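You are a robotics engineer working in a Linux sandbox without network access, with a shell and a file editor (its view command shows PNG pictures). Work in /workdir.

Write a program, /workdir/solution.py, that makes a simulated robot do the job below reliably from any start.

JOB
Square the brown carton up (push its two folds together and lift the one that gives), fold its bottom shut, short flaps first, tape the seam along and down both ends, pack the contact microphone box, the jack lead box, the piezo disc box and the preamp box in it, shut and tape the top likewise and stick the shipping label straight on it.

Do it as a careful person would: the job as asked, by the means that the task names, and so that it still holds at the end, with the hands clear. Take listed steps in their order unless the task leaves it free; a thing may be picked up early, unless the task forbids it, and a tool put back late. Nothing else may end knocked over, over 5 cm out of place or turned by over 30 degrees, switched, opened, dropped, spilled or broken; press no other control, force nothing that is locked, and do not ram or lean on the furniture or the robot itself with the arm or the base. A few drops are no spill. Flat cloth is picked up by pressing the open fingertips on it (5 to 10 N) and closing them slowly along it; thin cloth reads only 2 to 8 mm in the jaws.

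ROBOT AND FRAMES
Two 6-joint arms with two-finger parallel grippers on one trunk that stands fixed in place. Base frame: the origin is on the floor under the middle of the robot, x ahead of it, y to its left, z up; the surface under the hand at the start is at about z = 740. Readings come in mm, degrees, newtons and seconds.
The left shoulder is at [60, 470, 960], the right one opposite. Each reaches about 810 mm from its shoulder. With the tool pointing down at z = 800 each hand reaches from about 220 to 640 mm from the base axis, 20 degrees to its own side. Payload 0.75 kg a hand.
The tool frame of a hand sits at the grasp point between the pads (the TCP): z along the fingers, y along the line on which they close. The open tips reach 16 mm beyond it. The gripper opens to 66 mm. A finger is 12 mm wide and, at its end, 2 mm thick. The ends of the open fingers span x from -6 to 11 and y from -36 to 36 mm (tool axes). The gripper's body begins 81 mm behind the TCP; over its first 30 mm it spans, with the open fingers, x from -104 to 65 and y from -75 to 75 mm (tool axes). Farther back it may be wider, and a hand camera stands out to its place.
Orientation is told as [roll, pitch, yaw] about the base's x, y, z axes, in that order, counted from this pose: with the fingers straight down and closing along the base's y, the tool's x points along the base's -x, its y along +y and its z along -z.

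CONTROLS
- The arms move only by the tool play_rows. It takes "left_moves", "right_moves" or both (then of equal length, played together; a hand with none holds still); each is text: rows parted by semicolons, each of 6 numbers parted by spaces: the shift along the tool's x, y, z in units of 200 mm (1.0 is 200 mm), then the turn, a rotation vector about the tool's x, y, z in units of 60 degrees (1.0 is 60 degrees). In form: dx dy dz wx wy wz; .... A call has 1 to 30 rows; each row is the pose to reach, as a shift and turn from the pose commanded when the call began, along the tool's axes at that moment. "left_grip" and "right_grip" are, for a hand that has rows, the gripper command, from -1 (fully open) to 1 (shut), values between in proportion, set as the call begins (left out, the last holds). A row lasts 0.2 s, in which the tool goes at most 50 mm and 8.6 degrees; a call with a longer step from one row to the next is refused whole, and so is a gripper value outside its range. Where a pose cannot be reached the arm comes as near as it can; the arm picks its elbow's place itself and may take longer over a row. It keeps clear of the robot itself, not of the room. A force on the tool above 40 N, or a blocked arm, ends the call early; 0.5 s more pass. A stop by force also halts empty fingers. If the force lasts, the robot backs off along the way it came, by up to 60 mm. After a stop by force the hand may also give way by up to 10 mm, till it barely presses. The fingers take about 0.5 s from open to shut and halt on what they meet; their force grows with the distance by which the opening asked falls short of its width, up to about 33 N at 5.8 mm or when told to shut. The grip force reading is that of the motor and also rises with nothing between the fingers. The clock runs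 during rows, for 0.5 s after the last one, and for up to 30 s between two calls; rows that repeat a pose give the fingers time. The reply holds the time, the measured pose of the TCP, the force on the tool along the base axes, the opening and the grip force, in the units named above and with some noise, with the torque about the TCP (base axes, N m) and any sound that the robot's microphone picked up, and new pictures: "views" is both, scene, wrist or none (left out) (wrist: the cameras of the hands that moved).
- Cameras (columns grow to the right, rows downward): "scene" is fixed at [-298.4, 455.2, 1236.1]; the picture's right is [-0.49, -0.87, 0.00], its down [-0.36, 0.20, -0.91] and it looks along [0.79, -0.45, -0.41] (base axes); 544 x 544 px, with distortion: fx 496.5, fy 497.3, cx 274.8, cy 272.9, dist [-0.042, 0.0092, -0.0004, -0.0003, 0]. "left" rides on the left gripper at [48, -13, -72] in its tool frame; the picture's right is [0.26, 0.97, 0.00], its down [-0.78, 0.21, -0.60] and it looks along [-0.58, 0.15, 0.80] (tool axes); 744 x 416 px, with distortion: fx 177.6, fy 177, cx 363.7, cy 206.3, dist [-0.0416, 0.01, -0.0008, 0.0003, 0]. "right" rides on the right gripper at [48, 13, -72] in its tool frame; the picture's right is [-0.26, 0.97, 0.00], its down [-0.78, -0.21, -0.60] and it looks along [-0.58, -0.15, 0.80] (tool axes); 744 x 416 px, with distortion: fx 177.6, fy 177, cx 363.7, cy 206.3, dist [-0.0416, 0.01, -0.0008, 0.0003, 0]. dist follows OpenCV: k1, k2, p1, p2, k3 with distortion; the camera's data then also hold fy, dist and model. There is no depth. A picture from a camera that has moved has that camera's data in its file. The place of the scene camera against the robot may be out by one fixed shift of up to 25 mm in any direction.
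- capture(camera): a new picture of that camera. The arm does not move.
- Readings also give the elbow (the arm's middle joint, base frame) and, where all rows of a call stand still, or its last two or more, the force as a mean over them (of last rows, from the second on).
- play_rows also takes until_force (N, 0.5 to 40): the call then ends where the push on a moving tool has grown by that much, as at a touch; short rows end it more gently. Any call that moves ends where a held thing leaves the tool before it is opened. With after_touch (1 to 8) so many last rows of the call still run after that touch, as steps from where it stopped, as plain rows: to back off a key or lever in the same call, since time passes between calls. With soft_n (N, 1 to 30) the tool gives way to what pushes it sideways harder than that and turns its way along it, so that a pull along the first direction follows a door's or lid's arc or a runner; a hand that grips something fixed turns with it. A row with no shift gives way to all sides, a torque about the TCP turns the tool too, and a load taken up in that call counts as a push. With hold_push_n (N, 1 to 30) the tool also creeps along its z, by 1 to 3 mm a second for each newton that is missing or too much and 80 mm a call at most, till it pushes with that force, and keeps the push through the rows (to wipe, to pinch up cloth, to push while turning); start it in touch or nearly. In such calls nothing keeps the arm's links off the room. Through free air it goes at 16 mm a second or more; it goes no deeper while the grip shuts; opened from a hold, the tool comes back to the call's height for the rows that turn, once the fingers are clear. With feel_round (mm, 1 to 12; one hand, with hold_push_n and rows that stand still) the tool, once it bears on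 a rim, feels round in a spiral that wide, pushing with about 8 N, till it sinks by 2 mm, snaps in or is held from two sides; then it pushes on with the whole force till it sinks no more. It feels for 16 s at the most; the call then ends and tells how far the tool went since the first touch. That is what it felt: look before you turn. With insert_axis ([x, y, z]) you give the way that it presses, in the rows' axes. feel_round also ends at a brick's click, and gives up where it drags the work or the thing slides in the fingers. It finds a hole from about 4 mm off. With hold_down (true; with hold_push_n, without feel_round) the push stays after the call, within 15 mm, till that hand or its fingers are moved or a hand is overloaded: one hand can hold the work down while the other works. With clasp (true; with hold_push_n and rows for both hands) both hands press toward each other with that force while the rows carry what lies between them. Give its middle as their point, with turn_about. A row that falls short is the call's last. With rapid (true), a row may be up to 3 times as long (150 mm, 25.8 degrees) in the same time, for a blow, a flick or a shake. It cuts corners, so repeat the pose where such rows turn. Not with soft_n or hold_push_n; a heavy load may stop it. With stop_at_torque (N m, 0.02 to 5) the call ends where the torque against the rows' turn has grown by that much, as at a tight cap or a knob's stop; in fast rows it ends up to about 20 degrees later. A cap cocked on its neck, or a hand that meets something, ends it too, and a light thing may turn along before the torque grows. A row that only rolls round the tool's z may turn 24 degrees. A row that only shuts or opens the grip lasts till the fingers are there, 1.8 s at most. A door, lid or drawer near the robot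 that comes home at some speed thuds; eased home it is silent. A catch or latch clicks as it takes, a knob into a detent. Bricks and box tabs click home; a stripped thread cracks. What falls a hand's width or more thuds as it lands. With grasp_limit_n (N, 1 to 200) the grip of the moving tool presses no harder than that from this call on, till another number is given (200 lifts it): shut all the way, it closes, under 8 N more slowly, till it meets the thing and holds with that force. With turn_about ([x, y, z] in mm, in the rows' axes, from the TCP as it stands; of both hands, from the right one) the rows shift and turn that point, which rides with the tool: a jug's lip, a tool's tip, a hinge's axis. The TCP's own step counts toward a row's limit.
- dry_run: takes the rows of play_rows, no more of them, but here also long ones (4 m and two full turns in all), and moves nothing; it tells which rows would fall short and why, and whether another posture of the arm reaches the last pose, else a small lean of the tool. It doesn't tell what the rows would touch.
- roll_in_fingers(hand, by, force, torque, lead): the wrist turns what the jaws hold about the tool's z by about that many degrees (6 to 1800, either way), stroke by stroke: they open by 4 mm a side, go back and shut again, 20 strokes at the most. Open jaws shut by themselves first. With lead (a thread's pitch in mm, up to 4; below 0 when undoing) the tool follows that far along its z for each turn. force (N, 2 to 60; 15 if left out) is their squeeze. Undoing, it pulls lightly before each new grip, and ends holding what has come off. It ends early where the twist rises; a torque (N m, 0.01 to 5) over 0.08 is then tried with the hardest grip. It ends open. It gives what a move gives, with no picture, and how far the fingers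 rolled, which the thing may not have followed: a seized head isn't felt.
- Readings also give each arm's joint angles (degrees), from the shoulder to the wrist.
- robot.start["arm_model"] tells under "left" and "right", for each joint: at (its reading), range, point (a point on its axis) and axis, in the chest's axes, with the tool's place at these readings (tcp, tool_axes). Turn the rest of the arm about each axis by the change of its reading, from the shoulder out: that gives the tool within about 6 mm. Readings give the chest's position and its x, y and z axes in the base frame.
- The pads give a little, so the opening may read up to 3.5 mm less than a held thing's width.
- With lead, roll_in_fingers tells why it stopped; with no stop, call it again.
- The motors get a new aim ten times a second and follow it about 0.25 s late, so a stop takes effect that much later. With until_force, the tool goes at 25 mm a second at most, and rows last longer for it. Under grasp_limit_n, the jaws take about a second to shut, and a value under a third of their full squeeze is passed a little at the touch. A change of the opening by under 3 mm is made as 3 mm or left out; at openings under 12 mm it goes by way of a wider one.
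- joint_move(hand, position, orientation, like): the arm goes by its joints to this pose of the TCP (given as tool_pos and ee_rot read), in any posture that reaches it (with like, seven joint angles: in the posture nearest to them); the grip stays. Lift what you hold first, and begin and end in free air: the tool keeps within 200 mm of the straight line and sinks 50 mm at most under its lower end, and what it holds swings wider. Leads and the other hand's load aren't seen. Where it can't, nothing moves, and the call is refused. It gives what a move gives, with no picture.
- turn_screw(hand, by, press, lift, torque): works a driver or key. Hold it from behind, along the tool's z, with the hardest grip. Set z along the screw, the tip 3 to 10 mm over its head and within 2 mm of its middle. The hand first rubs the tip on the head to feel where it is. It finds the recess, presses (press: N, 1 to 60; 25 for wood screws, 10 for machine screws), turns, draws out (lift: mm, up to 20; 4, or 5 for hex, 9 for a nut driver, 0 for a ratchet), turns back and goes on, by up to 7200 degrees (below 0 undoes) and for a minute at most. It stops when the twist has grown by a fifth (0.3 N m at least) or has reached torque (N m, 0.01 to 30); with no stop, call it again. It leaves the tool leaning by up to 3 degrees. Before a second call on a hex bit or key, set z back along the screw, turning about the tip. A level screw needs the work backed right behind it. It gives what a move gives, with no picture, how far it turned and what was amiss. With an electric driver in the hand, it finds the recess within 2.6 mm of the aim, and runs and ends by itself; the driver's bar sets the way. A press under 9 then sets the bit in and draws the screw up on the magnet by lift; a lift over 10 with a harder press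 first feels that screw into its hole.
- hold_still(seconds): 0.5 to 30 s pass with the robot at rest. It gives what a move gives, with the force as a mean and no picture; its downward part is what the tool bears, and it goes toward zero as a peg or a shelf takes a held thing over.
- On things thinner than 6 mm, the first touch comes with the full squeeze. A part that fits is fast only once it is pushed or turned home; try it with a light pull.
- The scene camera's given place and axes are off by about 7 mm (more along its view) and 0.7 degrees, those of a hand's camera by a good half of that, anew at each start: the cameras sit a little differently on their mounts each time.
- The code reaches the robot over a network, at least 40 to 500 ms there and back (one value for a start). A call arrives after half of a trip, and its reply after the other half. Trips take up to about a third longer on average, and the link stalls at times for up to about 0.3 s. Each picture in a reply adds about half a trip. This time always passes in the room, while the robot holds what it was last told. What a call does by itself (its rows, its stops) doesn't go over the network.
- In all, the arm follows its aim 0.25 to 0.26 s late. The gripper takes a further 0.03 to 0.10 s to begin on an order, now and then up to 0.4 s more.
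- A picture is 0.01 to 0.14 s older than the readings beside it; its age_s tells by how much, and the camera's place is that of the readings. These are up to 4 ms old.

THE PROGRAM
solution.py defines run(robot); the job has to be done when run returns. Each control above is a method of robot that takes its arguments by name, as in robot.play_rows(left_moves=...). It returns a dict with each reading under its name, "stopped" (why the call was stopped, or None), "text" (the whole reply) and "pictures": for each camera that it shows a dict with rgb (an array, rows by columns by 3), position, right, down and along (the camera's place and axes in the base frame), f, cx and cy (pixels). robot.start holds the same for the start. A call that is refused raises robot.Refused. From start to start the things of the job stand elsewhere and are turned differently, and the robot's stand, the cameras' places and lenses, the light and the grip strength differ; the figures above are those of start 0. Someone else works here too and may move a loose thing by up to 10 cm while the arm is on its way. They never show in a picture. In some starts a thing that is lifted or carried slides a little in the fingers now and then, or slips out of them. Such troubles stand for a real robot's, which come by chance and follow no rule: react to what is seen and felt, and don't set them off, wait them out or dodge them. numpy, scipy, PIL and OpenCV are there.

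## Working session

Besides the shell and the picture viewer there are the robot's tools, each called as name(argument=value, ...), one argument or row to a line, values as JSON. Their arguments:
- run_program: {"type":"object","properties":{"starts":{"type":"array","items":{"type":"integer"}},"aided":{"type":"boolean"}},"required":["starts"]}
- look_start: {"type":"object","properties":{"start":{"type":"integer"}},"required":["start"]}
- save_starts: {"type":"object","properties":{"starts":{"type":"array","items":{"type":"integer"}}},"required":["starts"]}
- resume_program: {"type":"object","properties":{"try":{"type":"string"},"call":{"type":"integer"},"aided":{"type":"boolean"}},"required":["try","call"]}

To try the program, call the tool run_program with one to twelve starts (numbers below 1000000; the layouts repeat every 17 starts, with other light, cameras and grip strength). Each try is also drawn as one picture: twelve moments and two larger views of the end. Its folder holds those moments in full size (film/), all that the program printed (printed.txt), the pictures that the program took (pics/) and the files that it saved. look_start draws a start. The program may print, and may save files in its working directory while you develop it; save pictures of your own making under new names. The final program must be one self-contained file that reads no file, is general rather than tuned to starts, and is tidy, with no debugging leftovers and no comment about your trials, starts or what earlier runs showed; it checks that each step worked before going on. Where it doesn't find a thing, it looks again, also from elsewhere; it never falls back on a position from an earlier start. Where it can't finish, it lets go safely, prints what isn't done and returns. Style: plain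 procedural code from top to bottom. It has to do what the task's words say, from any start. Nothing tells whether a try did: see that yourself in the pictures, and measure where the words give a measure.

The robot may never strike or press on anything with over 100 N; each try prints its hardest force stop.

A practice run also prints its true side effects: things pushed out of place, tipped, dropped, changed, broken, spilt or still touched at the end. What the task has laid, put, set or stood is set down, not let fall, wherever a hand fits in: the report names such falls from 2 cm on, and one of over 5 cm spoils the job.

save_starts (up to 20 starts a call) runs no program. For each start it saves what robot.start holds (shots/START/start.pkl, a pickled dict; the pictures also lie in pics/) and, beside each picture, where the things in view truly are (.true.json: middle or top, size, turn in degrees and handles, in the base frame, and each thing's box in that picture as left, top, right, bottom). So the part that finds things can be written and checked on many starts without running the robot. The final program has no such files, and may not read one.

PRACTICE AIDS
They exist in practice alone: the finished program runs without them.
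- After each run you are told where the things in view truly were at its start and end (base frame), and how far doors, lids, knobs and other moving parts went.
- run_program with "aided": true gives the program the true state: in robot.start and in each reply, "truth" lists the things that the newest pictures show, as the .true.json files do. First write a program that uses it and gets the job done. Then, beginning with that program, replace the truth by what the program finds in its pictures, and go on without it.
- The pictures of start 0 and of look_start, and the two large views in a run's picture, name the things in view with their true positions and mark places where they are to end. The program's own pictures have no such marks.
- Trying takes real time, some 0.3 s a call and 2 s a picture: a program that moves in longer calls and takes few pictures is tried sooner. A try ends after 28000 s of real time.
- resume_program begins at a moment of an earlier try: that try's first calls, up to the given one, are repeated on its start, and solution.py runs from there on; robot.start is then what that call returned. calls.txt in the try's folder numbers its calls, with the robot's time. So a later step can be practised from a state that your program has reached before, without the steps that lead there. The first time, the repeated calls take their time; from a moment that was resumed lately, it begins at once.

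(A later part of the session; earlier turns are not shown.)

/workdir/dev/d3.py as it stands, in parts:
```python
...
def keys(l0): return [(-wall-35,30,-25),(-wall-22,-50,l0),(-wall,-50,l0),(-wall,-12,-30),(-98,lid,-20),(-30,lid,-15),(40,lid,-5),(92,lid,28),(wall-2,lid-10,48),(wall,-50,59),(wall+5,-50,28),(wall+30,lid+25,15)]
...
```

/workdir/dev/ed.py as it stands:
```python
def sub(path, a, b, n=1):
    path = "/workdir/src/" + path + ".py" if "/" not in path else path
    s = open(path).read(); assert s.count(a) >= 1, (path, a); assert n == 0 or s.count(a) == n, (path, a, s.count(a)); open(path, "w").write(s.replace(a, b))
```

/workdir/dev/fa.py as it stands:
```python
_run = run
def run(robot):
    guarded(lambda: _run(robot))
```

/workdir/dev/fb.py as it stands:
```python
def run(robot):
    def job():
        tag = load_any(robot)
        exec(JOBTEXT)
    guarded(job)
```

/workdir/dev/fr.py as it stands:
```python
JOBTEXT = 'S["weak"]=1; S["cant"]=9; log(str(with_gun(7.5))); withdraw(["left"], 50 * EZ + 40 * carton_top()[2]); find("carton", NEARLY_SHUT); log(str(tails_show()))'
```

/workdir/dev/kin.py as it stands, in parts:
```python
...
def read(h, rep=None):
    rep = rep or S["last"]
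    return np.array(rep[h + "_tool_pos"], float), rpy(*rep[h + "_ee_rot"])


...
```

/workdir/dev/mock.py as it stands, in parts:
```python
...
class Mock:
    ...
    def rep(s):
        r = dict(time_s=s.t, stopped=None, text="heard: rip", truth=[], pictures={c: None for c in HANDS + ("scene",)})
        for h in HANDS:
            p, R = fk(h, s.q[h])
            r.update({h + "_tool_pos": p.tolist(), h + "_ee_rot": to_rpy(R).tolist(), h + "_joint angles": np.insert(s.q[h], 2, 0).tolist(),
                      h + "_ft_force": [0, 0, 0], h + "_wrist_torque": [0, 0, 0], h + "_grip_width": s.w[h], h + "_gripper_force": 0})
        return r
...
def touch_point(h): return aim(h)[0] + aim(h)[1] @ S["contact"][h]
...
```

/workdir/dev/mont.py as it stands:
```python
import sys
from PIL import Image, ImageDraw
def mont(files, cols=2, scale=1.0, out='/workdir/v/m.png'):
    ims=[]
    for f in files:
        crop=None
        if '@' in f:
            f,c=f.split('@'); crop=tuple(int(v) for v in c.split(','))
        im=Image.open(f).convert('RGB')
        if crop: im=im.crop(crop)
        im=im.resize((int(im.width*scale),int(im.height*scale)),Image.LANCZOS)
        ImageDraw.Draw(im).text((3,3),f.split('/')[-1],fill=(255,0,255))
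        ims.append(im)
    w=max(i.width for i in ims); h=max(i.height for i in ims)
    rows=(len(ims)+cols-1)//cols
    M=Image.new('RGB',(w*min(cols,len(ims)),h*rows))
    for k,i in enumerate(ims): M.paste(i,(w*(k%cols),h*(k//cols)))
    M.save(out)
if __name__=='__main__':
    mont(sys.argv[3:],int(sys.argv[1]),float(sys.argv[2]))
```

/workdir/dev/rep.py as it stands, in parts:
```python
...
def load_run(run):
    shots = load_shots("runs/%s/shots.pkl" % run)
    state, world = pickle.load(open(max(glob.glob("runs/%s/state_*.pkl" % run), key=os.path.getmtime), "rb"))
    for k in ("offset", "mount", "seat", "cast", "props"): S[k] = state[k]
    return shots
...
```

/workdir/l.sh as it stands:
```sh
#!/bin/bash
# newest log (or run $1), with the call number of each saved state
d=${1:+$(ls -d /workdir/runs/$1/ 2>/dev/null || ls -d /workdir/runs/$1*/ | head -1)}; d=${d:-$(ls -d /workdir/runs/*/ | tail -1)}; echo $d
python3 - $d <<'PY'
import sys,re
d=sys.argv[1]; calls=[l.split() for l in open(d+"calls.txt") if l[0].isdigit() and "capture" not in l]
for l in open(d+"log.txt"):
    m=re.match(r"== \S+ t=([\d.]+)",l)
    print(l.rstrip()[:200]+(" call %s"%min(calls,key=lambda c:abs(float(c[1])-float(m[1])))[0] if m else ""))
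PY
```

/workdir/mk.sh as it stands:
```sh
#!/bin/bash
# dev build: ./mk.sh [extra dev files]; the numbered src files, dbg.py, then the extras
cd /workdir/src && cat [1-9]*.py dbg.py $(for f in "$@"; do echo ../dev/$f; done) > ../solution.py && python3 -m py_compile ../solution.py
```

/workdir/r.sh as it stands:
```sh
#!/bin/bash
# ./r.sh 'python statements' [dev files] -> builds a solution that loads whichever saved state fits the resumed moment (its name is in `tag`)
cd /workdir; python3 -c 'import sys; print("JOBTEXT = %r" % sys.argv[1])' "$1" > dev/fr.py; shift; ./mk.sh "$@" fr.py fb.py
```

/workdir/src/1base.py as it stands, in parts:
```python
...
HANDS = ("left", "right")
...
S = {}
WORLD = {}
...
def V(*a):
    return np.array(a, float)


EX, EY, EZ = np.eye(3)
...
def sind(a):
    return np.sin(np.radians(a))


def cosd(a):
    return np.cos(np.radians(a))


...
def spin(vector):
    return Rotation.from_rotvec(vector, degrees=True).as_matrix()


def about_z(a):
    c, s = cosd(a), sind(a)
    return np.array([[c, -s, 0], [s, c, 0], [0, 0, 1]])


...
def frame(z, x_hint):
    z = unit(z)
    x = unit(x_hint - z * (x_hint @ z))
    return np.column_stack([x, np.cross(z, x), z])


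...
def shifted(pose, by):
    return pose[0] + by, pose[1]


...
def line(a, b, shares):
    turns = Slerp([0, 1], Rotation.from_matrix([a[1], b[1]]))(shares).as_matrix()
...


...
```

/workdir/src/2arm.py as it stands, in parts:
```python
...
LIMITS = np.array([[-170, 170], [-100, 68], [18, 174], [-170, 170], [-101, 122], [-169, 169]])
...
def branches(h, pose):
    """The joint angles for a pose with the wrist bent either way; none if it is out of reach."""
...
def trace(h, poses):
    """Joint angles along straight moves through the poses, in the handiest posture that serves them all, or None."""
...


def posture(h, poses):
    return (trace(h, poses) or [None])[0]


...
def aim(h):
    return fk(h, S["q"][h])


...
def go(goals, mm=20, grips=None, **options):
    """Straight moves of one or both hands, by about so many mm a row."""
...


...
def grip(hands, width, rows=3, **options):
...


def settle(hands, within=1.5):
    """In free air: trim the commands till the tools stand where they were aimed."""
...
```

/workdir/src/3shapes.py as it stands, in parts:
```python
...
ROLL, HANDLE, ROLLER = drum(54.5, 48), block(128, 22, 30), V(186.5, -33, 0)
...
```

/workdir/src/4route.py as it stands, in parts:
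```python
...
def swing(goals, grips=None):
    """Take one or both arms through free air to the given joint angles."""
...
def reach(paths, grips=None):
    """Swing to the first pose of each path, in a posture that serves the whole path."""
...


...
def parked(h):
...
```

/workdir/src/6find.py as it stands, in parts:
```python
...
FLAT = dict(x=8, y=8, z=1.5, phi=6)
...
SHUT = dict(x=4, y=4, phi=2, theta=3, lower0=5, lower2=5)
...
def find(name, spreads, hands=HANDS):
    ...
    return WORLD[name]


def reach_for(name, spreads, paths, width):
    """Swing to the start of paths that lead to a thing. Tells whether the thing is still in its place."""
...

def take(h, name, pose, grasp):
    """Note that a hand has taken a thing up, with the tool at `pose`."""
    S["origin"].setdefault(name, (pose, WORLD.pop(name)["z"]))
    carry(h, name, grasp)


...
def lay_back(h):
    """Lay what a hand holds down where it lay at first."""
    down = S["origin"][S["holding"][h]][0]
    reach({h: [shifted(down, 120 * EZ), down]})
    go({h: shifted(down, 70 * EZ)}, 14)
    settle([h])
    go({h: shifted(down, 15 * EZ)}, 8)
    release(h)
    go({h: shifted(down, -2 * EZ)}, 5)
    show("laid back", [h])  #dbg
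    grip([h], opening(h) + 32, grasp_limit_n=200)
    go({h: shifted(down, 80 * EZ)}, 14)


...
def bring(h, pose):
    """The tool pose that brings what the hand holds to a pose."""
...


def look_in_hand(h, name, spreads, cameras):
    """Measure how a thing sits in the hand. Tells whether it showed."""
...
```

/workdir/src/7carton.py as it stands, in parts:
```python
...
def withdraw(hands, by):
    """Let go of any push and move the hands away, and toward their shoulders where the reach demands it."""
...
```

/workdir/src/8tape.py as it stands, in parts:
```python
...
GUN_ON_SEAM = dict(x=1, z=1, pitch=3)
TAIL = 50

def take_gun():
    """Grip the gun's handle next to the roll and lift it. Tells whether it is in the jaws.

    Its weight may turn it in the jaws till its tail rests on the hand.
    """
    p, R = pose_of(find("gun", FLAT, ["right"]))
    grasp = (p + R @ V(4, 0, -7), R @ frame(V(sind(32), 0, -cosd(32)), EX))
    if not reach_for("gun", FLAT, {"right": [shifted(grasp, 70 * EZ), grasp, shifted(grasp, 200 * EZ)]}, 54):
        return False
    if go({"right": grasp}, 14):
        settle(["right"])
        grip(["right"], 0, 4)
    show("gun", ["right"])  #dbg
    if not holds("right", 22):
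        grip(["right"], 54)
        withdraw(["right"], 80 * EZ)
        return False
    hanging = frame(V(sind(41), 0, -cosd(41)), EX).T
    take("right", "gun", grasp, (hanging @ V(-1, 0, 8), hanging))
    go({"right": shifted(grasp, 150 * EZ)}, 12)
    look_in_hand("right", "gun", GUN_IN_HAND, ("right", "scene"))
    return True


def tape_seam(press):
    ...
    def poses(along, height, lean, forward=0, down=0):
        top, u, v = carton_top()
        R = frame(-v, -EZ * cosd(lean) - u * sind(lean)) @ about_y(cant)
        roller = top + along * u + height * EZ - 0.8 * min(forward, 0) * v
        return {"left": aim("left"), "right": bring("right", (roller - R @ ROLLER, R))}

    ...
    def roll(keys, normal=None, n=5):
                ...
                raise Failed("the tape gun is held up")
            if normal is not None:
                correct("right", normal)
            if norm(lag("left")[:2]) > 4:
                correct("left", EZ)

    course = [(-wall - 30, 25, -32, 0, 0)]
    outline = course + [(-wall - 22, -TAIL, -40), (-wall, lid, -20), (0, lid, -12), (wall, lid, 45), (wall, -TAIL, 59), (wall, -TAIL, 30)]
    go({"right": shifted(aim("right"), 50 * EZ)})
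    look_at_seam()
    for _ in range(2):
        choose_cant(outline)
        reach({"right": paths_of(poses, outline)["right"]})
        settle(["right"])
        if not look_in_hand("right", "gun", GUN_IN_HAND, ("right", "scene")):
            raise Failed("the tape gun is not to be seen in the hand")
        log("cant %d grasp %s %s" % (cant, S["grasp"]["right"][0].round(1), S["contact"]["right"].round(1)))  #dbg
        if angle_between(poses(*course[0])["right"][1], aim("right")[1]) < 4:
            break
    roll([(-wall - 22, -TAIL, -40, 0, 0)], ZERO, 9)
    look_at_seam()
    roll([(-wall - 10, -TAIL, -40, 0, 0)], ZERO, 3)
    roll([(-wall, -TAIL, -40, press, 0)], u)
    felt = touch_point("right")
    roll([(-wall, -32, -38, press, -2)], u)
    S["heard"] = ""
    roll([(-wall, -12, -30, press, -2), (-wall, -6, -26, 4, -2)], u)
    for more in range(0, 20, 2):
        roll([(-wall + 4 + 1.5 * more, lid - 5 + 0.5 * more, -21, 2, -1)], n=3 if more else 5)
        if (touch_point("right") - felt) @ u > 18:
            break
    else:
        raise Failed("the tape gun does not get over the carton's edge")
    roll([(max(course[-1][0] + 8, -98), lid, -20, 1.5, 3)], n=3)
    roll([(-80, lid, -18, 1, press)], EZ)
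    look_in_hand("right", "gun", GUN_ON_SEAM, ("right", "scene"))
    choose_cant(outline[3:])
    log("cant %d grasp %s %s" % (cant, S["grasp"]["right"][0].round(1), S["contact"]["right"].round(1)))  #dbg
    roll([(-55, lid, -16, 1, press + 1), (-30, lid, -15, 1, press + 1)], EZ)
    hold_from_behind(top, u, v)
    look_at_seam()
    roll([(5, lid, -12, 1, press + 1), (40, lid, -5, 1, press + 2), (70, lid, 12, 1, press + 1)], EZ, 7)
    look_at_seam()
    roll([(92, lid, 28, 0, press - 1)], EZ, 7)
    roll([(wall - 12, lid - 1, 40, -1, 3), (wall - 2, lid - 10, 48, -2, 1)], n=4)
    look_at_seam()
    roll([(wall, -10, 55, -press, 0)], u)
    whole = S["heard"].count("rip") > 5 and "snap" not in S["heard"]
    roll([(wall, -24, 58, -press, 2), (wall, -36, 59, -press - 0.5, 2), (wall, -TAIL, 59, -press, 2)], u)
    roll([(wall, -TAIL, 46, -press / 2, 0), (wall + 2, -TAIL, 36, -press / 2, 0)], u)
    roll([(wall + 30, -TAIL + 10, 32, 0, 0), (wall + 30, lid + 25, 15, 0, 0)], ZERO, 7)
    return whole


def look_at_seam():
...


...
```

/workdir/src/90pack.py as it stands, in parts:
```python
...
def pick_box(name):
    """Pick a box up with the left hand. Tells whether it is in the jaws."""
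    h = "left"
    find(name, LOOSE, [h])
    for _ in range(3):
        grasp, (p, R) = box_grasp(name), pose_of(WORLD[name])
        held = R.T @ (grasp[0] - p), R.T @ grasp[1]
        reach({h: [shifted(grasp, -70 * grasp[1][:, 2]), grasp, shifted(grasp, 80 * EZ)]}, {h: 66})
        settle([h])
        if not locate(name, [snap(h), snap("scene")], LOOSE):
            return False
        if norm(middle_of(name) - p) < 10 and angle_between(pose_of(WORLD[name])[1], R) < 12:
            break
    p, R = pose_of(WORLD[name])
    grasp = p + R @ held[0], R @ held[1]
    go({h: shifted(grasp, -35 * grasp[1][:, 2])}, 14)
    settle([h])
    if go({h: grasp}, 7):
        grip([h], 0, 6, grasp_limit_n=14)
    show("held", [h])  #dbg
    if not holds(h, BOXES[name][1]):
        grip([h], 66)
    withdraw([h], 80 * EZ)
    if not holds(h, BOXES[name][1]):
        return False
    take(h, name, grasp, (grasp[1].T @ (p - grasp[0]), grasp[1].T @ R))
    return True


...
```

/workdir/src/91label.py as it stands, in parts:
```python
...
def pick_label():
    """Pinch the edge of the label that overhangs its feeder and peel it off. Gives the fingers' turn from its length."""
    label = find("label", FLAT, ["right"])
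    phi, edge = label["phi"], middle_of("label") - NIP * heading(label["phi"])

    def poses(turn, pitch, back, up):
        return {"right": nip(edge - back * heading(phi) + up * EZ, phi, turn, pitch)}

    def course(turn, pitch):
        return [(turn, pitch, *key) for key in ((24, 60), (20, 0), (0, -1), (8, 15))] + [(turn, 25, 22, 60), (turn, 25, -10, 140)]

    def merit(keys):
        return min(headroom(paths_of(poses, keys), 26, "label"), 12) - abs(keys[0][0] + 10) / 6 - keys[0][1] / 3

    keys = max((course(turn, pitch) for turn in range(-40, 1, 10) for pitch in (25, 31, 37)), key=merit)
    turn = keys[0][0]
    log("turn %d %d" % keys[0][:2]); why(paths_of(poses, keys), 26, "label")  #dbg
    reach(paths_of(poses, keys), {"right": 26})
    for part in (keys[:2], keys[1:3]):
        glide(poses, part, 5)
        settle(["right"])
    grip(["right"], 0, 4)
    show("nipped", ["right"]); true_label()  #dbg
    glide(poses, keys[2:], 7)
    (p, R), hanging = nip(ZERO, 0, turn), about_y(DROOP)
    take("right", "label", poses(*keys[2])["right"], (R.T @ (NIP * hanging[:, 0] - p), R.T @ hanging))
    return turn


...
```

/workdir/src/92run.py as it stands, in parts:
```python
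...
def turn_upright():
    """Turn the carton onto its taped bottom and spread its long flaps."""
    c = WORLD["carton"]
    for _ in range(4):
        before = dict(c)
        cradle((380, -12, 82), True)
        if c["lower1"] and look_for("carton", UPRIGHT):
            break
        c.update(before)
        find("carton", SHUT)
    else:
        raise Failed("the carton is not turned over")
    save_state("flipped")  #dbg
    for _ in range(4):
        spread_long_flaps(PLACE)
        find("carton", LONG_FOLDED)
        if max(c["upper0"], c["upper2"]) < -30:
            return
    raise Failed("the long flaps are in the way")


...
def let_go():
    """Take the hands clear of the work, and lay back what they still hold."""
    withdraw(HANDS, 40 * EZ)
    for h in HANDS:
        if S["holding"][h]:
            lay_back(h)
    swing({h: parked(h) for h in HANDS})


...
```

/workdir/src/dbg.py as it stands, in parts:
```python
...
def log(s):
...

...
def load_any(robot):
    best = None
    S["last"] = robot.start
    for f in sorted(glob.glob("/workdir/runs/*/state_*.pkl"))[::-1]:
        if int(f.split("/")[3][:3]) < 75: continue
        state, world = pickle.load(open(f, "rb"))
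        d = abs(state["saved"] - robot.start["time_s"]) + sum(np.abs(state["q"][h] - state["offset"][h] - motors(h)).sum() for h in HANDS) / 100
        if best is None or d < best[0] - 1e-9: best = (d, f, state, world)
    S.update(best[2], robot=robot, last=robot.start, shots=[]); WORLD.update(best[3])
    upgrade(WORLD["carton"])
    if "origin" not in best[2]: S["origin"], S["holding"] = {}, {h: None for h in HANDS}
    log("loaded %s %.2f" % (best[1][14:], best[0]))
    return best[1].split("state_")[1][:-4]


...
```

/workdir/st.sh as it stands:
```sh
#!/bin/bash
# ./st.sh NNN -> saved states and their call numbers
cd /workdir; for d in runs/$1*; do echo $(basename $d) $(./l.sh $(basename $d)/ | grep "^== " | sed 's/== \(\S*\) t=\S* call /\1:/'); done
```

View /workdir/runs/084_start13/film.png

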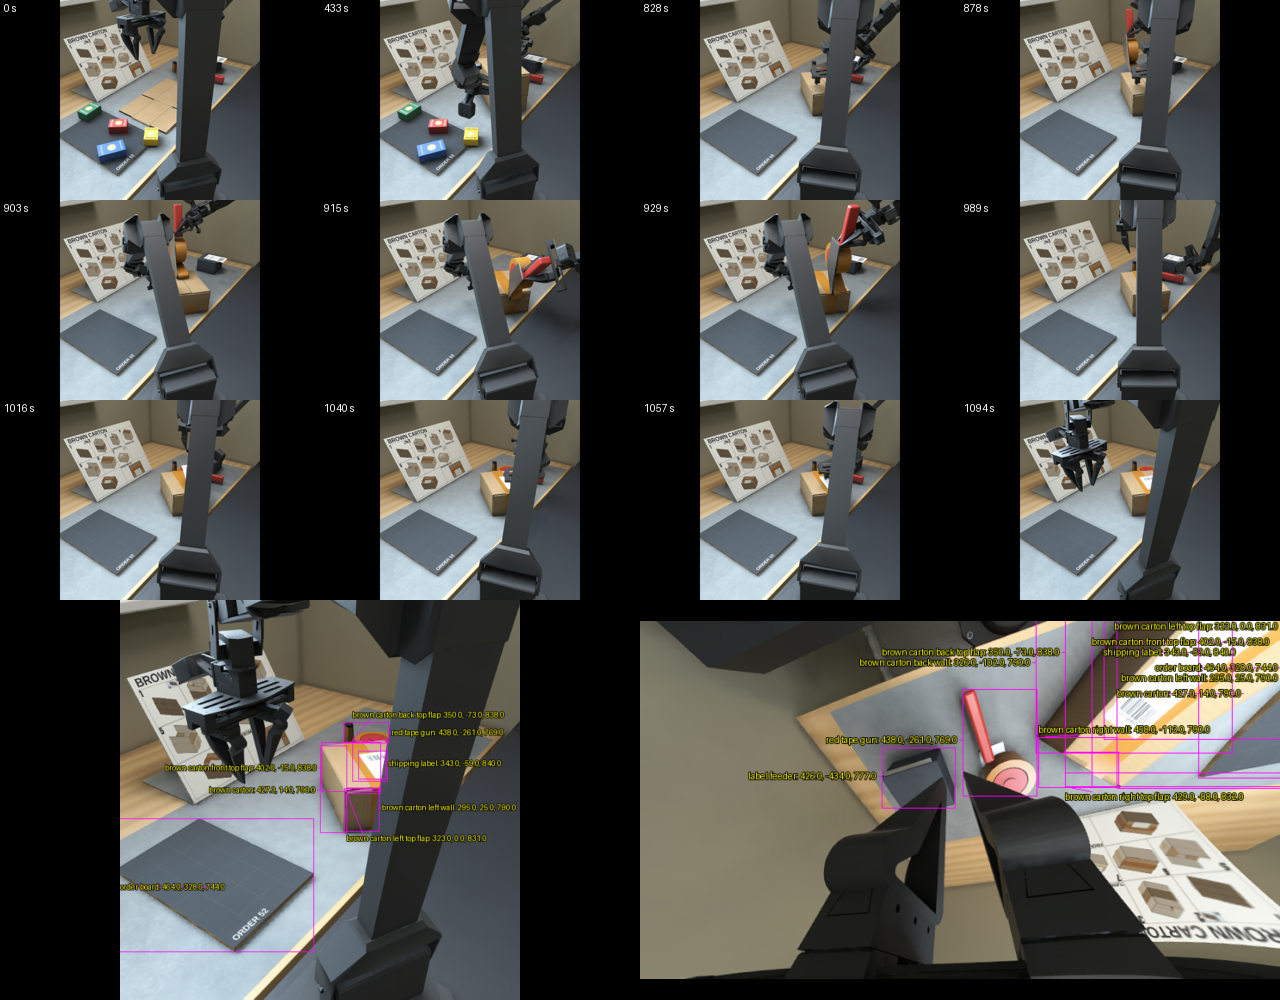

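```bash
cd /workdir && ./l.sh 084_start4 | sed -n '/== gun t/,/== taped t/p' | grep -v "see#.*carton" | cut -c1-130 | sed -e 's/F \[[^]]*\] //; s/ L\[[^]]*\]//'; ./l.sh 084_start7 | sed -n '/== s9/,$p' | cut -c1-170;  ./l.sh 084_start7 | grep -A8 "   108  13  40" | grep -v "see#"| cut -c1-130 | sed -e 's/F \[[^]]*\] //; s/ L\[[^]]*\]//'
```

```text
== gun t=330.9 call 154
  see#63 gun 0.75* [-0,-0,1] phi -0 tilt 92 || err [4, 6, -2] yaw 43 tilt 92
cant 2 grasp [ 6.  -0.  -9.1] [128.2  33.7 131.6]
  -142 -50 -40 read [-144,1,-48] w 22.0 true [-144,-3,-47] lean -39 tip -2 c [-3,-3]
  -130 -50 -40 read [-128,0,-54] w 22.0 true [-129,-6,-53] lean -40 tip -1 c [-3,-4]
  -120 -50 -40 read [-113,-4,-49] w 22.8 true [-123,-9,-60] lean -35 tip -2 c [-2,-4] r
  -120 -32 -38 read [-109,0,-29] w 23.4 true [-124,-7,-43] lean -31 tip -2 c [-2,-4]
  -120 -12 -30 read [-107,1,-9] w 23.4 true [-125,-7,-23] lean -23 tip -2 c [-2,-4]
  -120  -6 -26 read [-106,2,-3] w 23.4 true [-124,-3,-15] lean -19 tip -2 c [-3,-4]
  -116   9 -21 read [-110,2,9] w 22.8 true [-122,-3,2] lean -16 tip -3 c [-2,-6]
  -114  10 -21 read [-110,2,11] w 22.0 true [-113,-4,8] lean -19 tip -3 c [-2,-7]
  -110  11 -21 read [-108,2,12] w 22.0 true [-111,-6,9] lean -19 tip -2 c [-2,-7]
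  -108  12 -21 read [-94,3,12] w 22.0 true [-96,-3,11] lean -20 tip -2 c [-2,-7]
   -98  14 -20 read [-89,0,13] w 22.0 true [-89,-6,11] lean -19 tip -2 c [-3,-8]
   -80  14 -18 read [-76,-2,11] w 22.0 true [-72,-11,11] lean -18 tip -1 c [-2,-11] rr
  see#66 gun 0.70* [2,0,-0] phi 0 tilt 91 || err [5, 3, -1] yaw 42 tilt 91
cant 0 grasp [ 7.  -0.  -7.3] [132.8  33.7 130.2]
   -55  14 -16 read [-55,-3,8] w 22.0 true [-50,-7,11] lean -17 tip -1 c [-2,-11] r
   -30  14 -15 read [-31,-1,7] w 22.0 true [-25,-4,10] lean -16 tip -0 c [-2,-11] r
behind t=392.3 | l [408,24,932] off [-2,-4,5] w 66.1
     5  14 -12 read [7,-1,8] w 22.0 true [10,-6,10] lean -13 tip 0 c [-4,-4] r
    40  14  -5 read [42,-1,8] w 22.0 true [47,-5,11] lean -6 tip -0 c [-4,-3] rr
    70  14  12 read [67,1,10] w 22.0 true [68,-5,11] lean 13 tip 1 c [-4,1] r
    92  14  28 read [88,1,10] w 22.0 true [87,-3,11] lean 29 tip 1 c [-2,1] r
   108  13  40 read [111,0,4] w 22.0 true [109,-4,6] lean 40 tip 0 c [-2,1]
   118   4  48 read [115,4,1] w 22.0 true [115,-1,1] lean 48 tip 0 c [-2,1]
   120 -10  55 read [104,7,-12] w 23.1 true [116,2,-22] lean 50 tip 0 c [-3,-3]
   120 -24  58 read [105,14,-22] w 23.1 true [117,9,-33] lean 52 tip -1 c [-3,-3]
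   120 -36  59 read [104,15,-36] w 23.1 true [117,10,-49] lean 53 tip -0 c [-3,-3]
   120 -50  59 read [104,9,-53] w 23.1 true [116,4,-65] lean 54 tip 0 c [-3,-3]
   120 -50  46 read [116,-1,-35] w 23.1 true [130,-7,-45] lean 40 tip -1 c [-3,-3]
   122 -50  36 read [112,-7,-46] w 22.8 true [125,-5,-52] lean 32 tip -1 c [-3,-3]
   150 -40  32 read [164,-4,-38] w 22.8 true [180,-2,-42] lean 25 tip -2 c [-3,-3]
   150  39  15 read [152,-3,33] w 22.4 true [159,-1,32] lean 13 tip -1 c [-3,-3]
== taped t=430.9 call 233
== s9 t=1083.3 call 612
  see#177 carton 0.87 [378,-40,791] phi 140 th 92 90/92/90/92 || [378,-42,790] yaw -40 tilt 90 phi 140 th 88 b ?/?/90/? t 90/93/90/93
  see#179 label 0.92 [482,-465,815] phi -2 tilt 0 || err [1, 2, 0] yaw -0 tilt 0
turn -20 25
  room r 22 baseR step 0/12 ball 14 at [192, -401, 1104]
nipped t=1110.2 | r [421,-458,821] off [-1,-1,1] F [-7,-1,4] w 3.1
   label along -353 across -260 yaw 38 tilt 0 z [815.0, 819.0]
FAILED in sticking the label on: there is no free way for the arms
laid back t=1129.2 | r [420,-456,822] off [-2,1,3] F [-13,1,13] w 2.7
   108  13  40 read [109,1,8] w 21.8 true [107,1,10] lean 41 tip 0 c [-2,-3] r
   118   4  48 read [116,2,0] w 21.8 true [112,3,5] lean 49 tip -0 c [-2,-3]
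   120 -10  55 read [113,9,2] w 21.8 true [112,5,4] lean 56 tip -0 c [-3,-3]
   120 -24  58 read [119,11,-6] w 22.1 true [111,5,5] lean 64 tip 1 c [-3,-3]
   120 -36  59 read [104,2,-61] w 23.1 true [117,-3,-71] lean 51 tip 1 c [-4,-5] r
   120 -50  59 read [104,4,-71] w 23.1 true [116,-5,-82] lean 54 tip 2 c [-4,-5]
   120 -50  46 read [104,1,-44] w 23.1 true [117,-6,-52] lean 41 tip 1 c [-4,-5]
   122 -50  36 read [107,0,-50] w 23.1 true [122,-8,-55] lean 31 tip 2 c [-4,-5]
--
   108  13  40 read [103,3,8] w 21.8 true [100,-4,12] lean 42 tip -0 c [-2,-1] r
   118   4  48 read [120,3,-6] w 21.8 true [117,-2,-2] lean 48 tip -1 c [-2,-1]
   120 -10  55 read [107,7,-18] w 22.9 true [117,0,-27] lean 50 tip -0 c [-3,-1] r
   120 -24  58 read [107,13,-28] w 22.9 true [117,3,-35] lean 53 tip -0 c [-3,-1]
   120 -36  59 read [107,12,-32] w 22.9 true [116,2,-40] lean 54 tip -0 c [-3,-1]
   120 -50  59 read [107,6,-48] w 22.9 true [118,-4,-58] lean 54 tip 0 c [-3,-1]
   120 -50  46 read [109,-5,-49] w 22.9 true [123,-15,-56] lean 41 tip 1 c [-3,-1]
   122 -50  36 read [109,-5,-50] w 22.9 true [122,-15,-55] lean 32 tip 1 c [-3,-1] snap
```

```bash
cd /workdir && cat > dev/e3.py <<'EOF'
import re, sys
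for run in sys.argv[1:]:
    out = []
    for l in open("/workdir/runs/%s/log.txt" % run):
        m = re.match(r"\s+(-?\d+)\s+(-?\d+)\s+(-?\d+) read \[(.*?)\] F \[(.*?)\] w ([\d.]+) true \[(.*?)\] lean (-?\d+) tip (-?\d+) c \[(.*?)\](?: L\[.*?\])? ?(.*)", l)
        if m:
            key = tuple(map(int, m.group(1, 2, 3))); t = eval(m[7]); c = eval(m[10]); r = eval(m[4])
            if key[0] >= 70 and key[2] >= 12 and not (key[1] == -50 and key[2] < 50) and key[0] < 140:
                out.append("%d,%d,%d%s%s" % (t[0] - c[0], t[1] - c[1], t[2], "*" * (float(m[6]) > 22.5), m[11].replace("snap, ", "S").replace("snap", "S")))
        if "tails" in l or l.startswith("== gun") and out:
            print(run[:3], run[9:], " ".join("%-13s" % o for o in out), l.strip()[6:11] if "tails" in l else ""); out = []
EOF
python3 dev/e3.py 084_start4 084_start7 084_start13 083_start4 083_start7 083_start13 082_start1 078_start1 077_start3
```

```text
084 4 72,-6,11r     89,-4,11r     111,-5,6      117,-2,1      119,5,-22*    120,12,-33*   120,13,-49*   119,7,-65*    [-0. 
084 4 67,1,12       87,-2,11rr    117,-3,1      119,0,-2      119,4,-24*    120,5,-35*    120,7,-48*    120,3,-58*    [0.  
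084 4 67,-3,12      90,-4,11rr    118,-6,4      121,-2,-1     121,3,-24*    121,11,-32*   120,8,-41*    119,4,-59*    [-0. 
084 4 69,-1,12rr    88,-3,12r     118,-3,3      121,-1,-2     120,4,-24*    121,10,-34*   121,11,-46*   120,5,-62*    [0.  
084 4 69,-3,12      89,-4,12rr    120,-3,2      121,0,-1      121,5,-25*    122,12,-38*   122,13,-46*   120,9,-60*    [-0. 
084 4 66,-2,12      89,-2,11rr    117,-3,3      120,1,-1      120,5,-24*    120,11,-36*r  119,11,-51*   118,5,-63*    [0.24
084 4 70,-8,12rr    88,-7,12r     116,-9,4      121,-5,-2     120,0,-26*    119,6,-34*    121,7,-41*    121,2,-59*    [0.  
084 4 75,-9,12rr    88,-8,12r     113,-10,5     118,-6,1      120,2,-23*    120,9,-33*    120,10,-34*   119,5,-53*    [0.  
084 4 69,-6,11      86,-7,12r     118,-11,2r    119,-9,-3     121,-5,-26*   121,-1,-35*   122,4,-39*    120,2,-55*    [0.  
084 4 70,-6,11rr    87,-7,12r     117,-11,1     117,-7,-3     121,-3,-26*   120,8,-36*    119,12,-35*   123,10,-51*   [0.  
084 4 68,-10,12     84,-12,13r    117,-13,2r    121,-8,-4     121,-10,-25*  122,-2,-36*   121,1,-40*    120,-4,-55*   
084 4 75,-7,12r     82,-9,12      118,-9,1r     118,-7,-4     120,-3,-26*r  121,4,-38*    120,7,-40*    121,1,-57*    [0.22
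084 7 71,1,11r      86,1,12r      109,4,10r     114,6,5       115,8,4       114,8,5       121,2,-71*r   120,0,-82*    [0.24
084 7 62,-3,12r     84,-5,12r     102,-3,12r    119,-1,-2     120,1,-27*r   120,4,-35*    119,3,-40*    121,-3,-58*   [0.21
084 13 64,-5,12r     84,-6,12r     116,-6,3r     121,-5,-7     120,-9,-23r   121,-11,-38   121,-14,-53*  119,-14,-58*  [0.24
084 13 65,1,12r      81,-5,12r     115,-7,6r     120,-5,-5     120,-1,-25r   119,-1,-38*r  120,1,-45*r   120,-1,-59*Sr [0.2 
083 4 73,-12,11r    79,-10,11     116,-13,4r    120,-10,-4    121,-14,-27*r 121,-11,-43*  122,-15,-71*  [0.37
083 4 71,-5,11r     87,-10,11r    113,-8,6      119,-6,-2     120,-4,-26*   121,1,-43*    120,-4,-67*   [0.37
083 4 66,-7,11r     84,-7,12r     116,-9,4      120,-6,-2     121,-11,-25*r 121,-6,-44*   121,-13,-68*  [0.38
083 4 71,-8,11r     78,-8,12      117,-10,3r    120,-6,-1     122,-12,-28*r 122,-5,-44*   121,-7,-70*   [0.37
083 4 72,-8,11r     82,-7,12      115,-9,5r     118,-4,0      121,-5,-25*r  121,3,-43*    121,-1,-70*   [0.38
083 4 70,-6,11r     86,-7,11r     113,-7,5      116,-1,2      113,-4,5      114,-4,4      120,-14,-87*  [0.38
083 4 73,-9,11r     79,-8,12      115,-6,4r     117,-2,1      122,-7,-25*rr 120,-1,-40*   120,-5,-62*   [ 0.3
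083 7 69,1,11r      84,1,12r      107,1,11      119,-1,-1     120,-2,-22*r  122,-2,-42*   120,-9,-61*   [0.33
083 13 63,2,12r      82,-1,12r     116,-4,3r     118,-2,-3     118,-7,-22*r  120,-8,-42*r  120,-14,-66*  [0.32
082 1 63,-2,13r     82,-3,13r     108,-6,11r    122,-7,-8     121,-9,-29*r  121,-8,-48*r  121,-12,-67*  120,-9,-60*   [0.35
078 1 67,-10,10r    83,-11,11     103,-11,11r   121,-12,-9    121,-16,-31*  120,-17,-50*  120,-20,-68*  118,-18,-60*  [0.01
077 3 75,-3,11rr    86,-3,11r     117,-5,3      120,-5,-2     120,-3,-20r   121,-9,-47r   121,-8,-60    119,-6,-56    
077 3 65,-1,13rr    82,-4,13      102,-2,14r    104,1,13      76,3,14r      
077 3 67,-2,13r     76,-2,13      104,2,13r     119,-4,-1     121,-7,-29*r  120,-7,-47*r  120,-9,-66*   120,-5,-59*   [0.36
```

```bash
cd /workdir && cat > dev/e4.py <<'EOF'
exec(open("/workdir/dev/rep.py").read())
shots = load_run("084_start11"); S["q"]["right"] = parked("right")
for x, y, phi in ((400, -388, 10), (385, -400, 5), (385, -400, 15), (390, -290, 10), (460, -340, 10), (330, -400, 10), (400, -470, 10)):
    p, R = V(x, y, 769), about_z(phi)
    grasp = (p + R @ V(4, 0, -7), R @ frame(V(sind(32), 0, -cosd(32)), EX))
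    print(x, y, phi, [np.round(branches("right", shifted(grasp, V(*d)))[0]).astype(int).tolist() for d in ((0, 0, 0), (0, 0, 120), (0, 0, 200), (40, 30, 200))])
print(S["offset"]["right"], LIMITS.tolist())
EOF
python3 dev/e4.py
```

```text
400 -388 10 [[15, 21, 143, -170, 16, -5], [15, -5, 140, -12, 13, -164], [15, -15, 132, -5, 32, -171], [19, -6, 123, -9, 32, -165]]
385 -400 5 [[15, 20, 146, -162, 18, -8], [15, -7, 143, -23, 14, -149], [15, -18, 135, -10, 33, -163], [19, -9, 126, -14, 33, -156]]
385 -400 15 [[11, 20, 146, 173, 18, 3], [11, -8, 143, 10, 13, 167], [11, -19, 135, 4, 32, 173], [15, -10, 126, 0, 31, -179]]
390 -290 10 [[35, 23, 136, -123, 16, -35], [35, 1, 133, -39, 21, -121], [35, -9, 125, -23, 36, -140], [35, 0, 115, -22, 37, -140]]
460 -340 10 [[21, 27, 127, -135, 8, -36], [21, 7, 125, -19, 18, -153], [21, -2, 118, -10, 33, -162], [23, 6, 107, -12, 36, -160]]
330 -400 10 [[17, 17, 157, -171, 26, -2], [17, -18, 153, -16, 14, -158], [17, -30, 143, -7, 35, -169], [21, -20, 136, -11, 33, -161]]
400 -470 10 [[-4, 20, 144, 154, 17, 13], [-4, -6, 141, 29, 15, 139], [-4, -17, 133, 14, 33, 156], [3, -9, 126, 8, 32, 167]]
[-1.1  0.2 -0.5  3.4 -0.5  0.3] [[-170, 170], [-100, 68], [18, 174], [-170, 170], [-101, 122], [-169, 169]]
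```

```bash
cd /workdir && python3 dev/mont.py 1 0.7 runs/084_start7/ends.jpg runs/084_start13/ends.jpg
```

```text
(no output)
```

View /workdir/v/m.png

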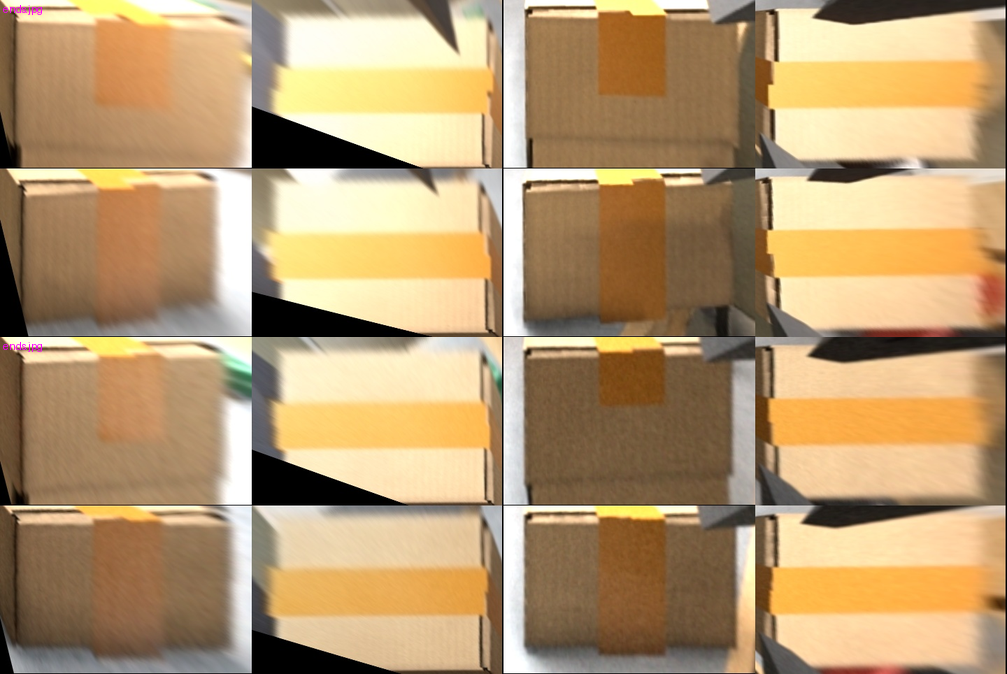

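```bash
cd /workdir && cat > /tmp/e.py <<'EOF'
exec(open("dev/ed.py").read())
sub("8tape", '''    grasp = (p + R @ V(4, 0, -7), R @ frame(V(sind(32), 0, -cosd(32)), EX))
    if not reach_for("gun", FLAT, {"right": [shifted(grasp, 70 * EZ), grasp, shifted(grasp, 200 * EZ)]}, 54):
        return False
''', '''
    def poses(tilt, side):
        return [(p + R @ V(4, 0, up - 7), R @ spin(side * (tilt + up / 8) * EX) @ frame(V(sind(32), 0, -cosd(32)), EX)) for up in (70, 0, 150)]

    tilt, side = max(((tilt, side) for tilt in (0, 2, 4, 6, 8) for side in (-1, 1)),
                     key=lambda choice: min(slack("right", poses(*choice)), 11) - choice[0] / 4)
    near, grasp, above = poses(tilt, side)
    log("tilt %d %d slack %.0f" % (tilt, side, slack("right", poses(tilt, side))))  #dbg
    if not reach_for("gun", FLAT, {"right": [near, grasp, above]}, 54):
        return False
''')
sub("8tape", '''        grip(["right"], 54)
        withdraw(["right"], 80 * EZ)
        return False''', '''        grip(["right"], 54)
        go({"right": near})
        return False''')
sub("8tape", '''take("right", "gun", grasp, (hanging @ V(-1, 0, 8), hanging))
    go({"right": shifted(grasp, 150 * EZ)}, 12)''', '''take("right", "gun", (grasp, above), (hanging @ V(-1, 0, 8), hanging))
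    go({"right": above}, 10)''')
sub("8tape", '''    go({"right": shifted(aim("right"), 50 * EZ)})
    look_at_seam()''', '''    look_at_seam()''')
sub("2arm", '''def posture(h, poses):''', '''def slack(h, poses):
    """How far the joints keep from their limits, and the wrist from being straight, along the poses."""
    plan = np.array(trace(h, poses) or [np.full(6, 999)])
    return min((plan - S["offset"][h] - LIMITS[:, 0]).min(), (LIMITS[:, 1] - plan + S["offset"][h]).min(), np.abs(plan[:, 4]).min())


def posture(h, poses):''')
sub("6find", '''def take(h, name, pose, grasp):
    """Note that a hand has taken a thing up, with the tool at `pose`."""
    S["origin"].setdefault(name, (pose, WORLD.pop(name)["z"]))''', '''def take(h, name, way, grasp):
    """Note that a hand takes a thing up. The way is a pair of tool poses, at the thing's place and above it."""
    S["origin"].setdefault(name, (way, WORLD.pop(name)["z"]))''')
sub("6find", '''    down = S["origin"][S["holding"][h]][0]
    reach({h: [shifted(down, 120 * EZ), down]})
    go({h: shifted(down, 70 * EZ)}, 14)
    settle([h])
    go({h: shifted(down, 15 * EZ)}, 8)
''', '''    down, above = S["origin"][S["holding"][h]][0]
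    near, close = line(down, above, (0.5, 0.1))
    reach({h: [above, down]})
    go({h: near}, 12)
    settle([h])
    go({h: close}, 8)
''')
sub("6find", '''    go({h: shifted(down, 80 * EZ)}, 14)''', '''    go({h: near}, 12)''')
sub("90pack", "take(h, name, grasp, (", "take(h, name, (grasp, aim(h)), (")
sub("91label", '''take("right", "label", poses(*keys[2])["right"], (''', '''take("right", "label", (poses(*keys[2])["right"], aim("right")), (''')
# walls
sub("8tape", "height * EZ - 0.8 * min(forward, 0) * v\n        return {\"left\": aim(\"left\"), \"right\": bring(\"right\", (roller - R @ ROLLER, R))}", "height * EZ\n        return {\"left\": aim(\"left\"), \"right\": bring(\"right\", (roller - R @ ROLLER, R))}")
sub("8tape", '''    roll([(-wall, -TAIL, -40, press, 0)], u)
    felt = touch_point("right")
    roll([(-wall, -32, -38, press, -2)], u)
    S["heard"] = ""
    roll([(-wall, -12, -30, press, -2), (-wall, -6, -26, 4, -2)], u)
''', '''    S["heard"] = ""
    for force in press + np.arange(4):
        roll([(-wall, -TAIL, -40, force, 0)], u)
        if "rip" in S["heard"]:
            break
    felt = touch_point("right")
    roll([(-wall, -32, -38, force, -2)], u)
    S["heard"] = ""
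    roll([(-wall, -12, -30, force, -2), (-wall, -6, -26, 4, -2)], u)
''')
sub("8tape", '''    roll([(wall - 12, lid - 1, 40, -1, 3), (wall - 2, lid - 10, 48, -2, 1)], n=4)
    look_at_seam()
    roll([(wall, -10, 55, -press, 0)], u)
    whole = S["heard"].count("rip") > 5 and "snap" not in S["heard"]
    roll([(wall, -24, 58, -press, 2), (wall, -36, 59, -press - 0.5, 2), (wall, -TAIL, 59, -press, 2)], u)
    roll([(wall, -TAIL, 46, -press / 2, 0), (wall + 2, -TAIL, 36, -press / 2, 0)], u)
''', '''    roll([(wall - 12, lid - 1, 40, -1, 3), (wall - 2, lid - 10, 48, -2, 1), (wall + 2, -6, 52, -2, 1)], n=4)
    look_at_seam()
    whole, S["heard"] = S["heard"].count("rip") > 5 and "snap" not in S["heard"], ""
    roll([(wall, -10, 55, -press, 1)], u)
    look_in_hand("right", "gun", GUN_ON_WALL, ("right", "scene"))
    log("grasp %s %s" % (S["grasp"]["right"][0].round(1), S["contact"]["right"].round(1)))  #dbg
    force = press
    for height in (-24, -34, -43, -51, -58):
        roll([(wall, height, 54, -force, 1)], u, 4)
        force += S["heard"].count("rip") < -height // 22
    roll([(wall, -TAIL, 44, -press / 2, 0), (wall + 2, -TAIL, 34, -press / 2, 0)], u)
''')
sub("8tape", "TAIL = 50", "GUN_ON_WALL = dict(x=1, y=1, z=1, phi=3, roll=2, pitch=2)\nTAIL = 50")
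sub("92run", '''    find("carton", SHUT)
    for _ in range(3):''', '''    find("carton", SHUT)
    swing({"left": parked("left")})
    for _ in range(3):''')
sub("92run", "withdraw(HANDS, 40 * EZ)", "withdraw(HANDS, 85 * EZ)")
EOF
python3 /tmp/e.py && ./mk.sh fa.py && python3 dev/mock.py 0 11 2>&1 | tail -12; grep tilt /tmp/mock/log.txt | head -2
cat > dev/e4.py <<'EOF'
exec(open("/workdir/dev/rep.py").read())
shots = load_run("084_start11"); S["q"]["right"] = parked("right")
for x, y, phi in ((400, -388, 10), (385, -400, 5), (385, -400, 15), (390, -290, 10), (460, -340, 10), (330, -400, 10), (400, -470, 10), (500, -250, 0), (400, -388, 30), (380, -300, -20)):
    p, R = V(x, y, 769), about_z(phi)
    def poses(tilt, side):
        return [(p + R @ V(4, 0, up - 7), R @ spin(side * (tilt + up / 8) * EX) @ frame(V(sind(32), 0, -cosd(32)), EX)) for up in (70, 0, 150)]
    tilt, side = max(((tilt, side) for tilt in (0, 2, 4, 6, 8) for side in (-1, 1)), key=lambda choice: min(slack("right", poses(*choice)), 11) - choice[0] / 4)
    print(x, y, phi, tilt, side, round(slack("right", poses(tilt, side))), end=" | ")
EOF
python3 dev/e4.py; ./st.sh 084 | cut -c1-200
```

```text
The carton is packed, taped and labelled.
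mock 0 ok: 364 calls, t=889, cpu 5.4
The carton is packed, taped and labelled.
mock 11 ok: 370 calls, t=904, cpu 5.5
tilt 0 -1 slack 17
tilt 0 -1 slack 17
400 -388 10 4 -1 14 | 385 -400 5 2 -1 12 | 385 -400 15 4 1 15 | 390 -290 10 0 -1 16 | 460 -340 10 4 -1 11 | 330 -400 10 6 -1 14 | 400 -470 10 0 1 14 | 500 -250 0 0 -1 19 | 400 -388 30 0 1 16 | 380 -300 -20 0 -1 29 | 084_start11 s0:1 s1:45 spread:58 s2:77 s3:93 s4:113 shut:153
084_start13 s0:1 s1:45 spread:57 s2:76 s3:94 s4:111 shut:148 gun:162 taped:239 s5:255 flipped:274 s6:294 con:330 jac:357 pie:388 pre:417 s7:421 s8:455 shut+:489 gun+:504 taped+:582 s9:599 label:625
084_start4 s0:1 s1:47 spread:60 s2:80 s3:96 s4:112 shut:143 gun:154 taped:233 shut+:261 gun+:273 taped+:350 shut++:375 gun++:384 taped++:464 shut+++:495 gun+++:509 taped+++:587 shut++++:614 gun++++:62
084_start7 s0:1 s1:47 spread:59 s2:81 s3:99 s4:131 shut:164 gun:175 taped:257 s5:276 flipped:295 s6:313 con:341 jac:373 pie:402 pre:427 s7:431 s8:463 shut+:495 gun+:510 taped+:594 s9:612
```

```bash
cd /workdir && cat > /tmp/e.py <<'EOF'
exec(open("dev/ed.py").read())
sub("dbg", '''    log("loaded''', '''    S["origin"] = {k: v for k, v in S["origin"].items() if isinstance(v[0][0], tuple)}
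    log("loaded''')
EOF
python3 /tmp/e.py && ./r.sh 'log("whole %s" % with_gun(7.5)); withdraw(["left"], 80 * EZ); find("carton", LONG_FOLDED); tails_show()'
```

```text
(no output)
```

resume_program(
  try="084_start4",
  call=143,
  aided=true,
)

```text
start 4: the program ran to its end; ended at 481 s after 118 calls; force stops 0; side effects: none; picture: runs/085_start4/film.png
truly, at the start (base frame, mm): brown carton middle [425.0, 85.0, 742.0], turned -90.0 degrees; contact microphone box middle [535.0, 446.0, 767.0], turned 92.0 degrees; brown carton inside top [382.0, 85.0, 818.0], turned -90.0 degrees; jack lead box middle [384.0, 455.0, 765.0], turned 76.0 degrees; piezo disc box middle [552.0, 274.0, 763.0], turned -151.0 degrees; preamp box middle [358.0, 351.0, 766.0], turned -29.0 degrees; shipping label middle [425.0, -417.0, 815.0], turned -87.0 degrees; brown carton back bottom flap middle [338.0, -65.0, 751.0], turned to 0.0 degrees (shut 90.0, open 0.0); order board middle [426.0, 363.0, 744.0], turned -93.0 degrees; brown carton front bottom flap middle [338.0, 85.0, 742.0], turned to 0.0 degrees (shut 90.0, open 0.0); brown carton back wall middle [425.0, -65.0, 751.0], turned to 178.0 degrees (shut 90.0, open 0.0); brown carton left bottom flap middle [342.0, 115.0, 748.0], turned to 0.0 degrees (shut 90.0, open 0.0); brown carton left wall middle [425.0, 115.0, 748.0], turned to 2.0 degrees (shut 90.0, open 0.0); brown carton back top flap middle [511.0, -65.0, 751.0], turned to 0.0 degrees (shut 90.0, open 0.0); brown carton front top flap middle [511.0, 85.0, 742.0], turned to 0.0 degrees (shut 90.0, open 0.0); brown carton left top flap middle [507.0, 115.0, 748.0], turned to 0.0 degrees (shut 90.0, open 0.0)
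truly, at the end (base frame, mm): brown carton middle [334.0, -103.0, 864.0], turned -38.0 degrees; contact microphone box middle [535.0, 446.0, 767.0], turned 92.0 degrees; brown carton inside top [381.0, -42.0, 906.0], turned -38.0 degrees; jack lead box middle [384.0, 455.0, 765.0], turned 76.0 degrees; piezo disc box middle [552.0, 274.0, 763.0], turned -151.0 degrees; preamp box middle [358.0, 351.0, 766.0], turned -29.0 degrees; shipping label middle [425.0, -417.0, 815.0], turned -87.0 degrees; brown carton left bottom flap middle [327.0, 0.0, 907.0], turned to 91.2 degrees (shut 90.0, open 0.0); brown carton right bottom flap middle [435.0, -84.0, 907.0], turned to 91.3 degrees (shut 90.0, open 0.0); brown carton right wall middle [466.0, -107.0, 864.0], turned to 89.9 degrees (shut 90.0, open 0.0); brown carton left wall middle [297.0, 23.0, 864.0], turned to 89.9 degrees (shut 90.0, open 0.0); brown carton front bottom flap middle [357.0, -73.0, 912.0], turned to 90.3 degrees (shut 90.0, open 0.0); brown carton back bottom flap middle [405.0, -12.0, 912.0], turned to 90.4 degrees (shut 90.0, open 0.0); brown carton right top flap middle [465.0, -107.0, 782.0], turned to 1.0 degrees (shut 90.0, open 0.0); red tape gun middle [441.0, -261.0, 769.0], turned 10.0 degrees; brown carton left top flap middle [296.0, 24.0, 782.0], turned to -1.3 degrees (shut 90.0, open 0.0)
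truly, parts that move: brown carton back bottom flap turns from 90 (shut) to 0 (open) degrees: 0 at the start, -12.4 to 90.4 on the way, 90.4 at the end; brown carton front bottom flap turns from 90 (shut) to 0 (open) degrees: 0 at the start, -1.5 to 90.5 on the way, 90.3 at the end; brown carton back wall turns from 90 (shut) to 0 (open) degrees: 178 at the start, 45 to 178 on the way, 90.1 at the end; brown carton left bottom flap turns from 90 (shut) to 0 (open) degrees: 0 at the start, 0 to 151 on the way, 91.2 at the end; brown carton left wall turns from 90 (shut) to 0 (open) degrees: 2 at the start, 2 to 135 on the way, 89.9 at the end; brown carton back top flap turns from 90 (shut) to 0 (open) degrees: 0 at the start, -1.1 to 6.5 on the way, 2.1 at the end; brown carton front top flap turns from 90 (shut) to 0 (open) degrees: 0 at the start, -0.4 to 7.6 on the way, 0.1 at the end; brown carton left top flap turns from 90 (shut) to 0 (open) degrees: 0 at the start, -1.6 to 0 on the way, -1.3 at the end
```

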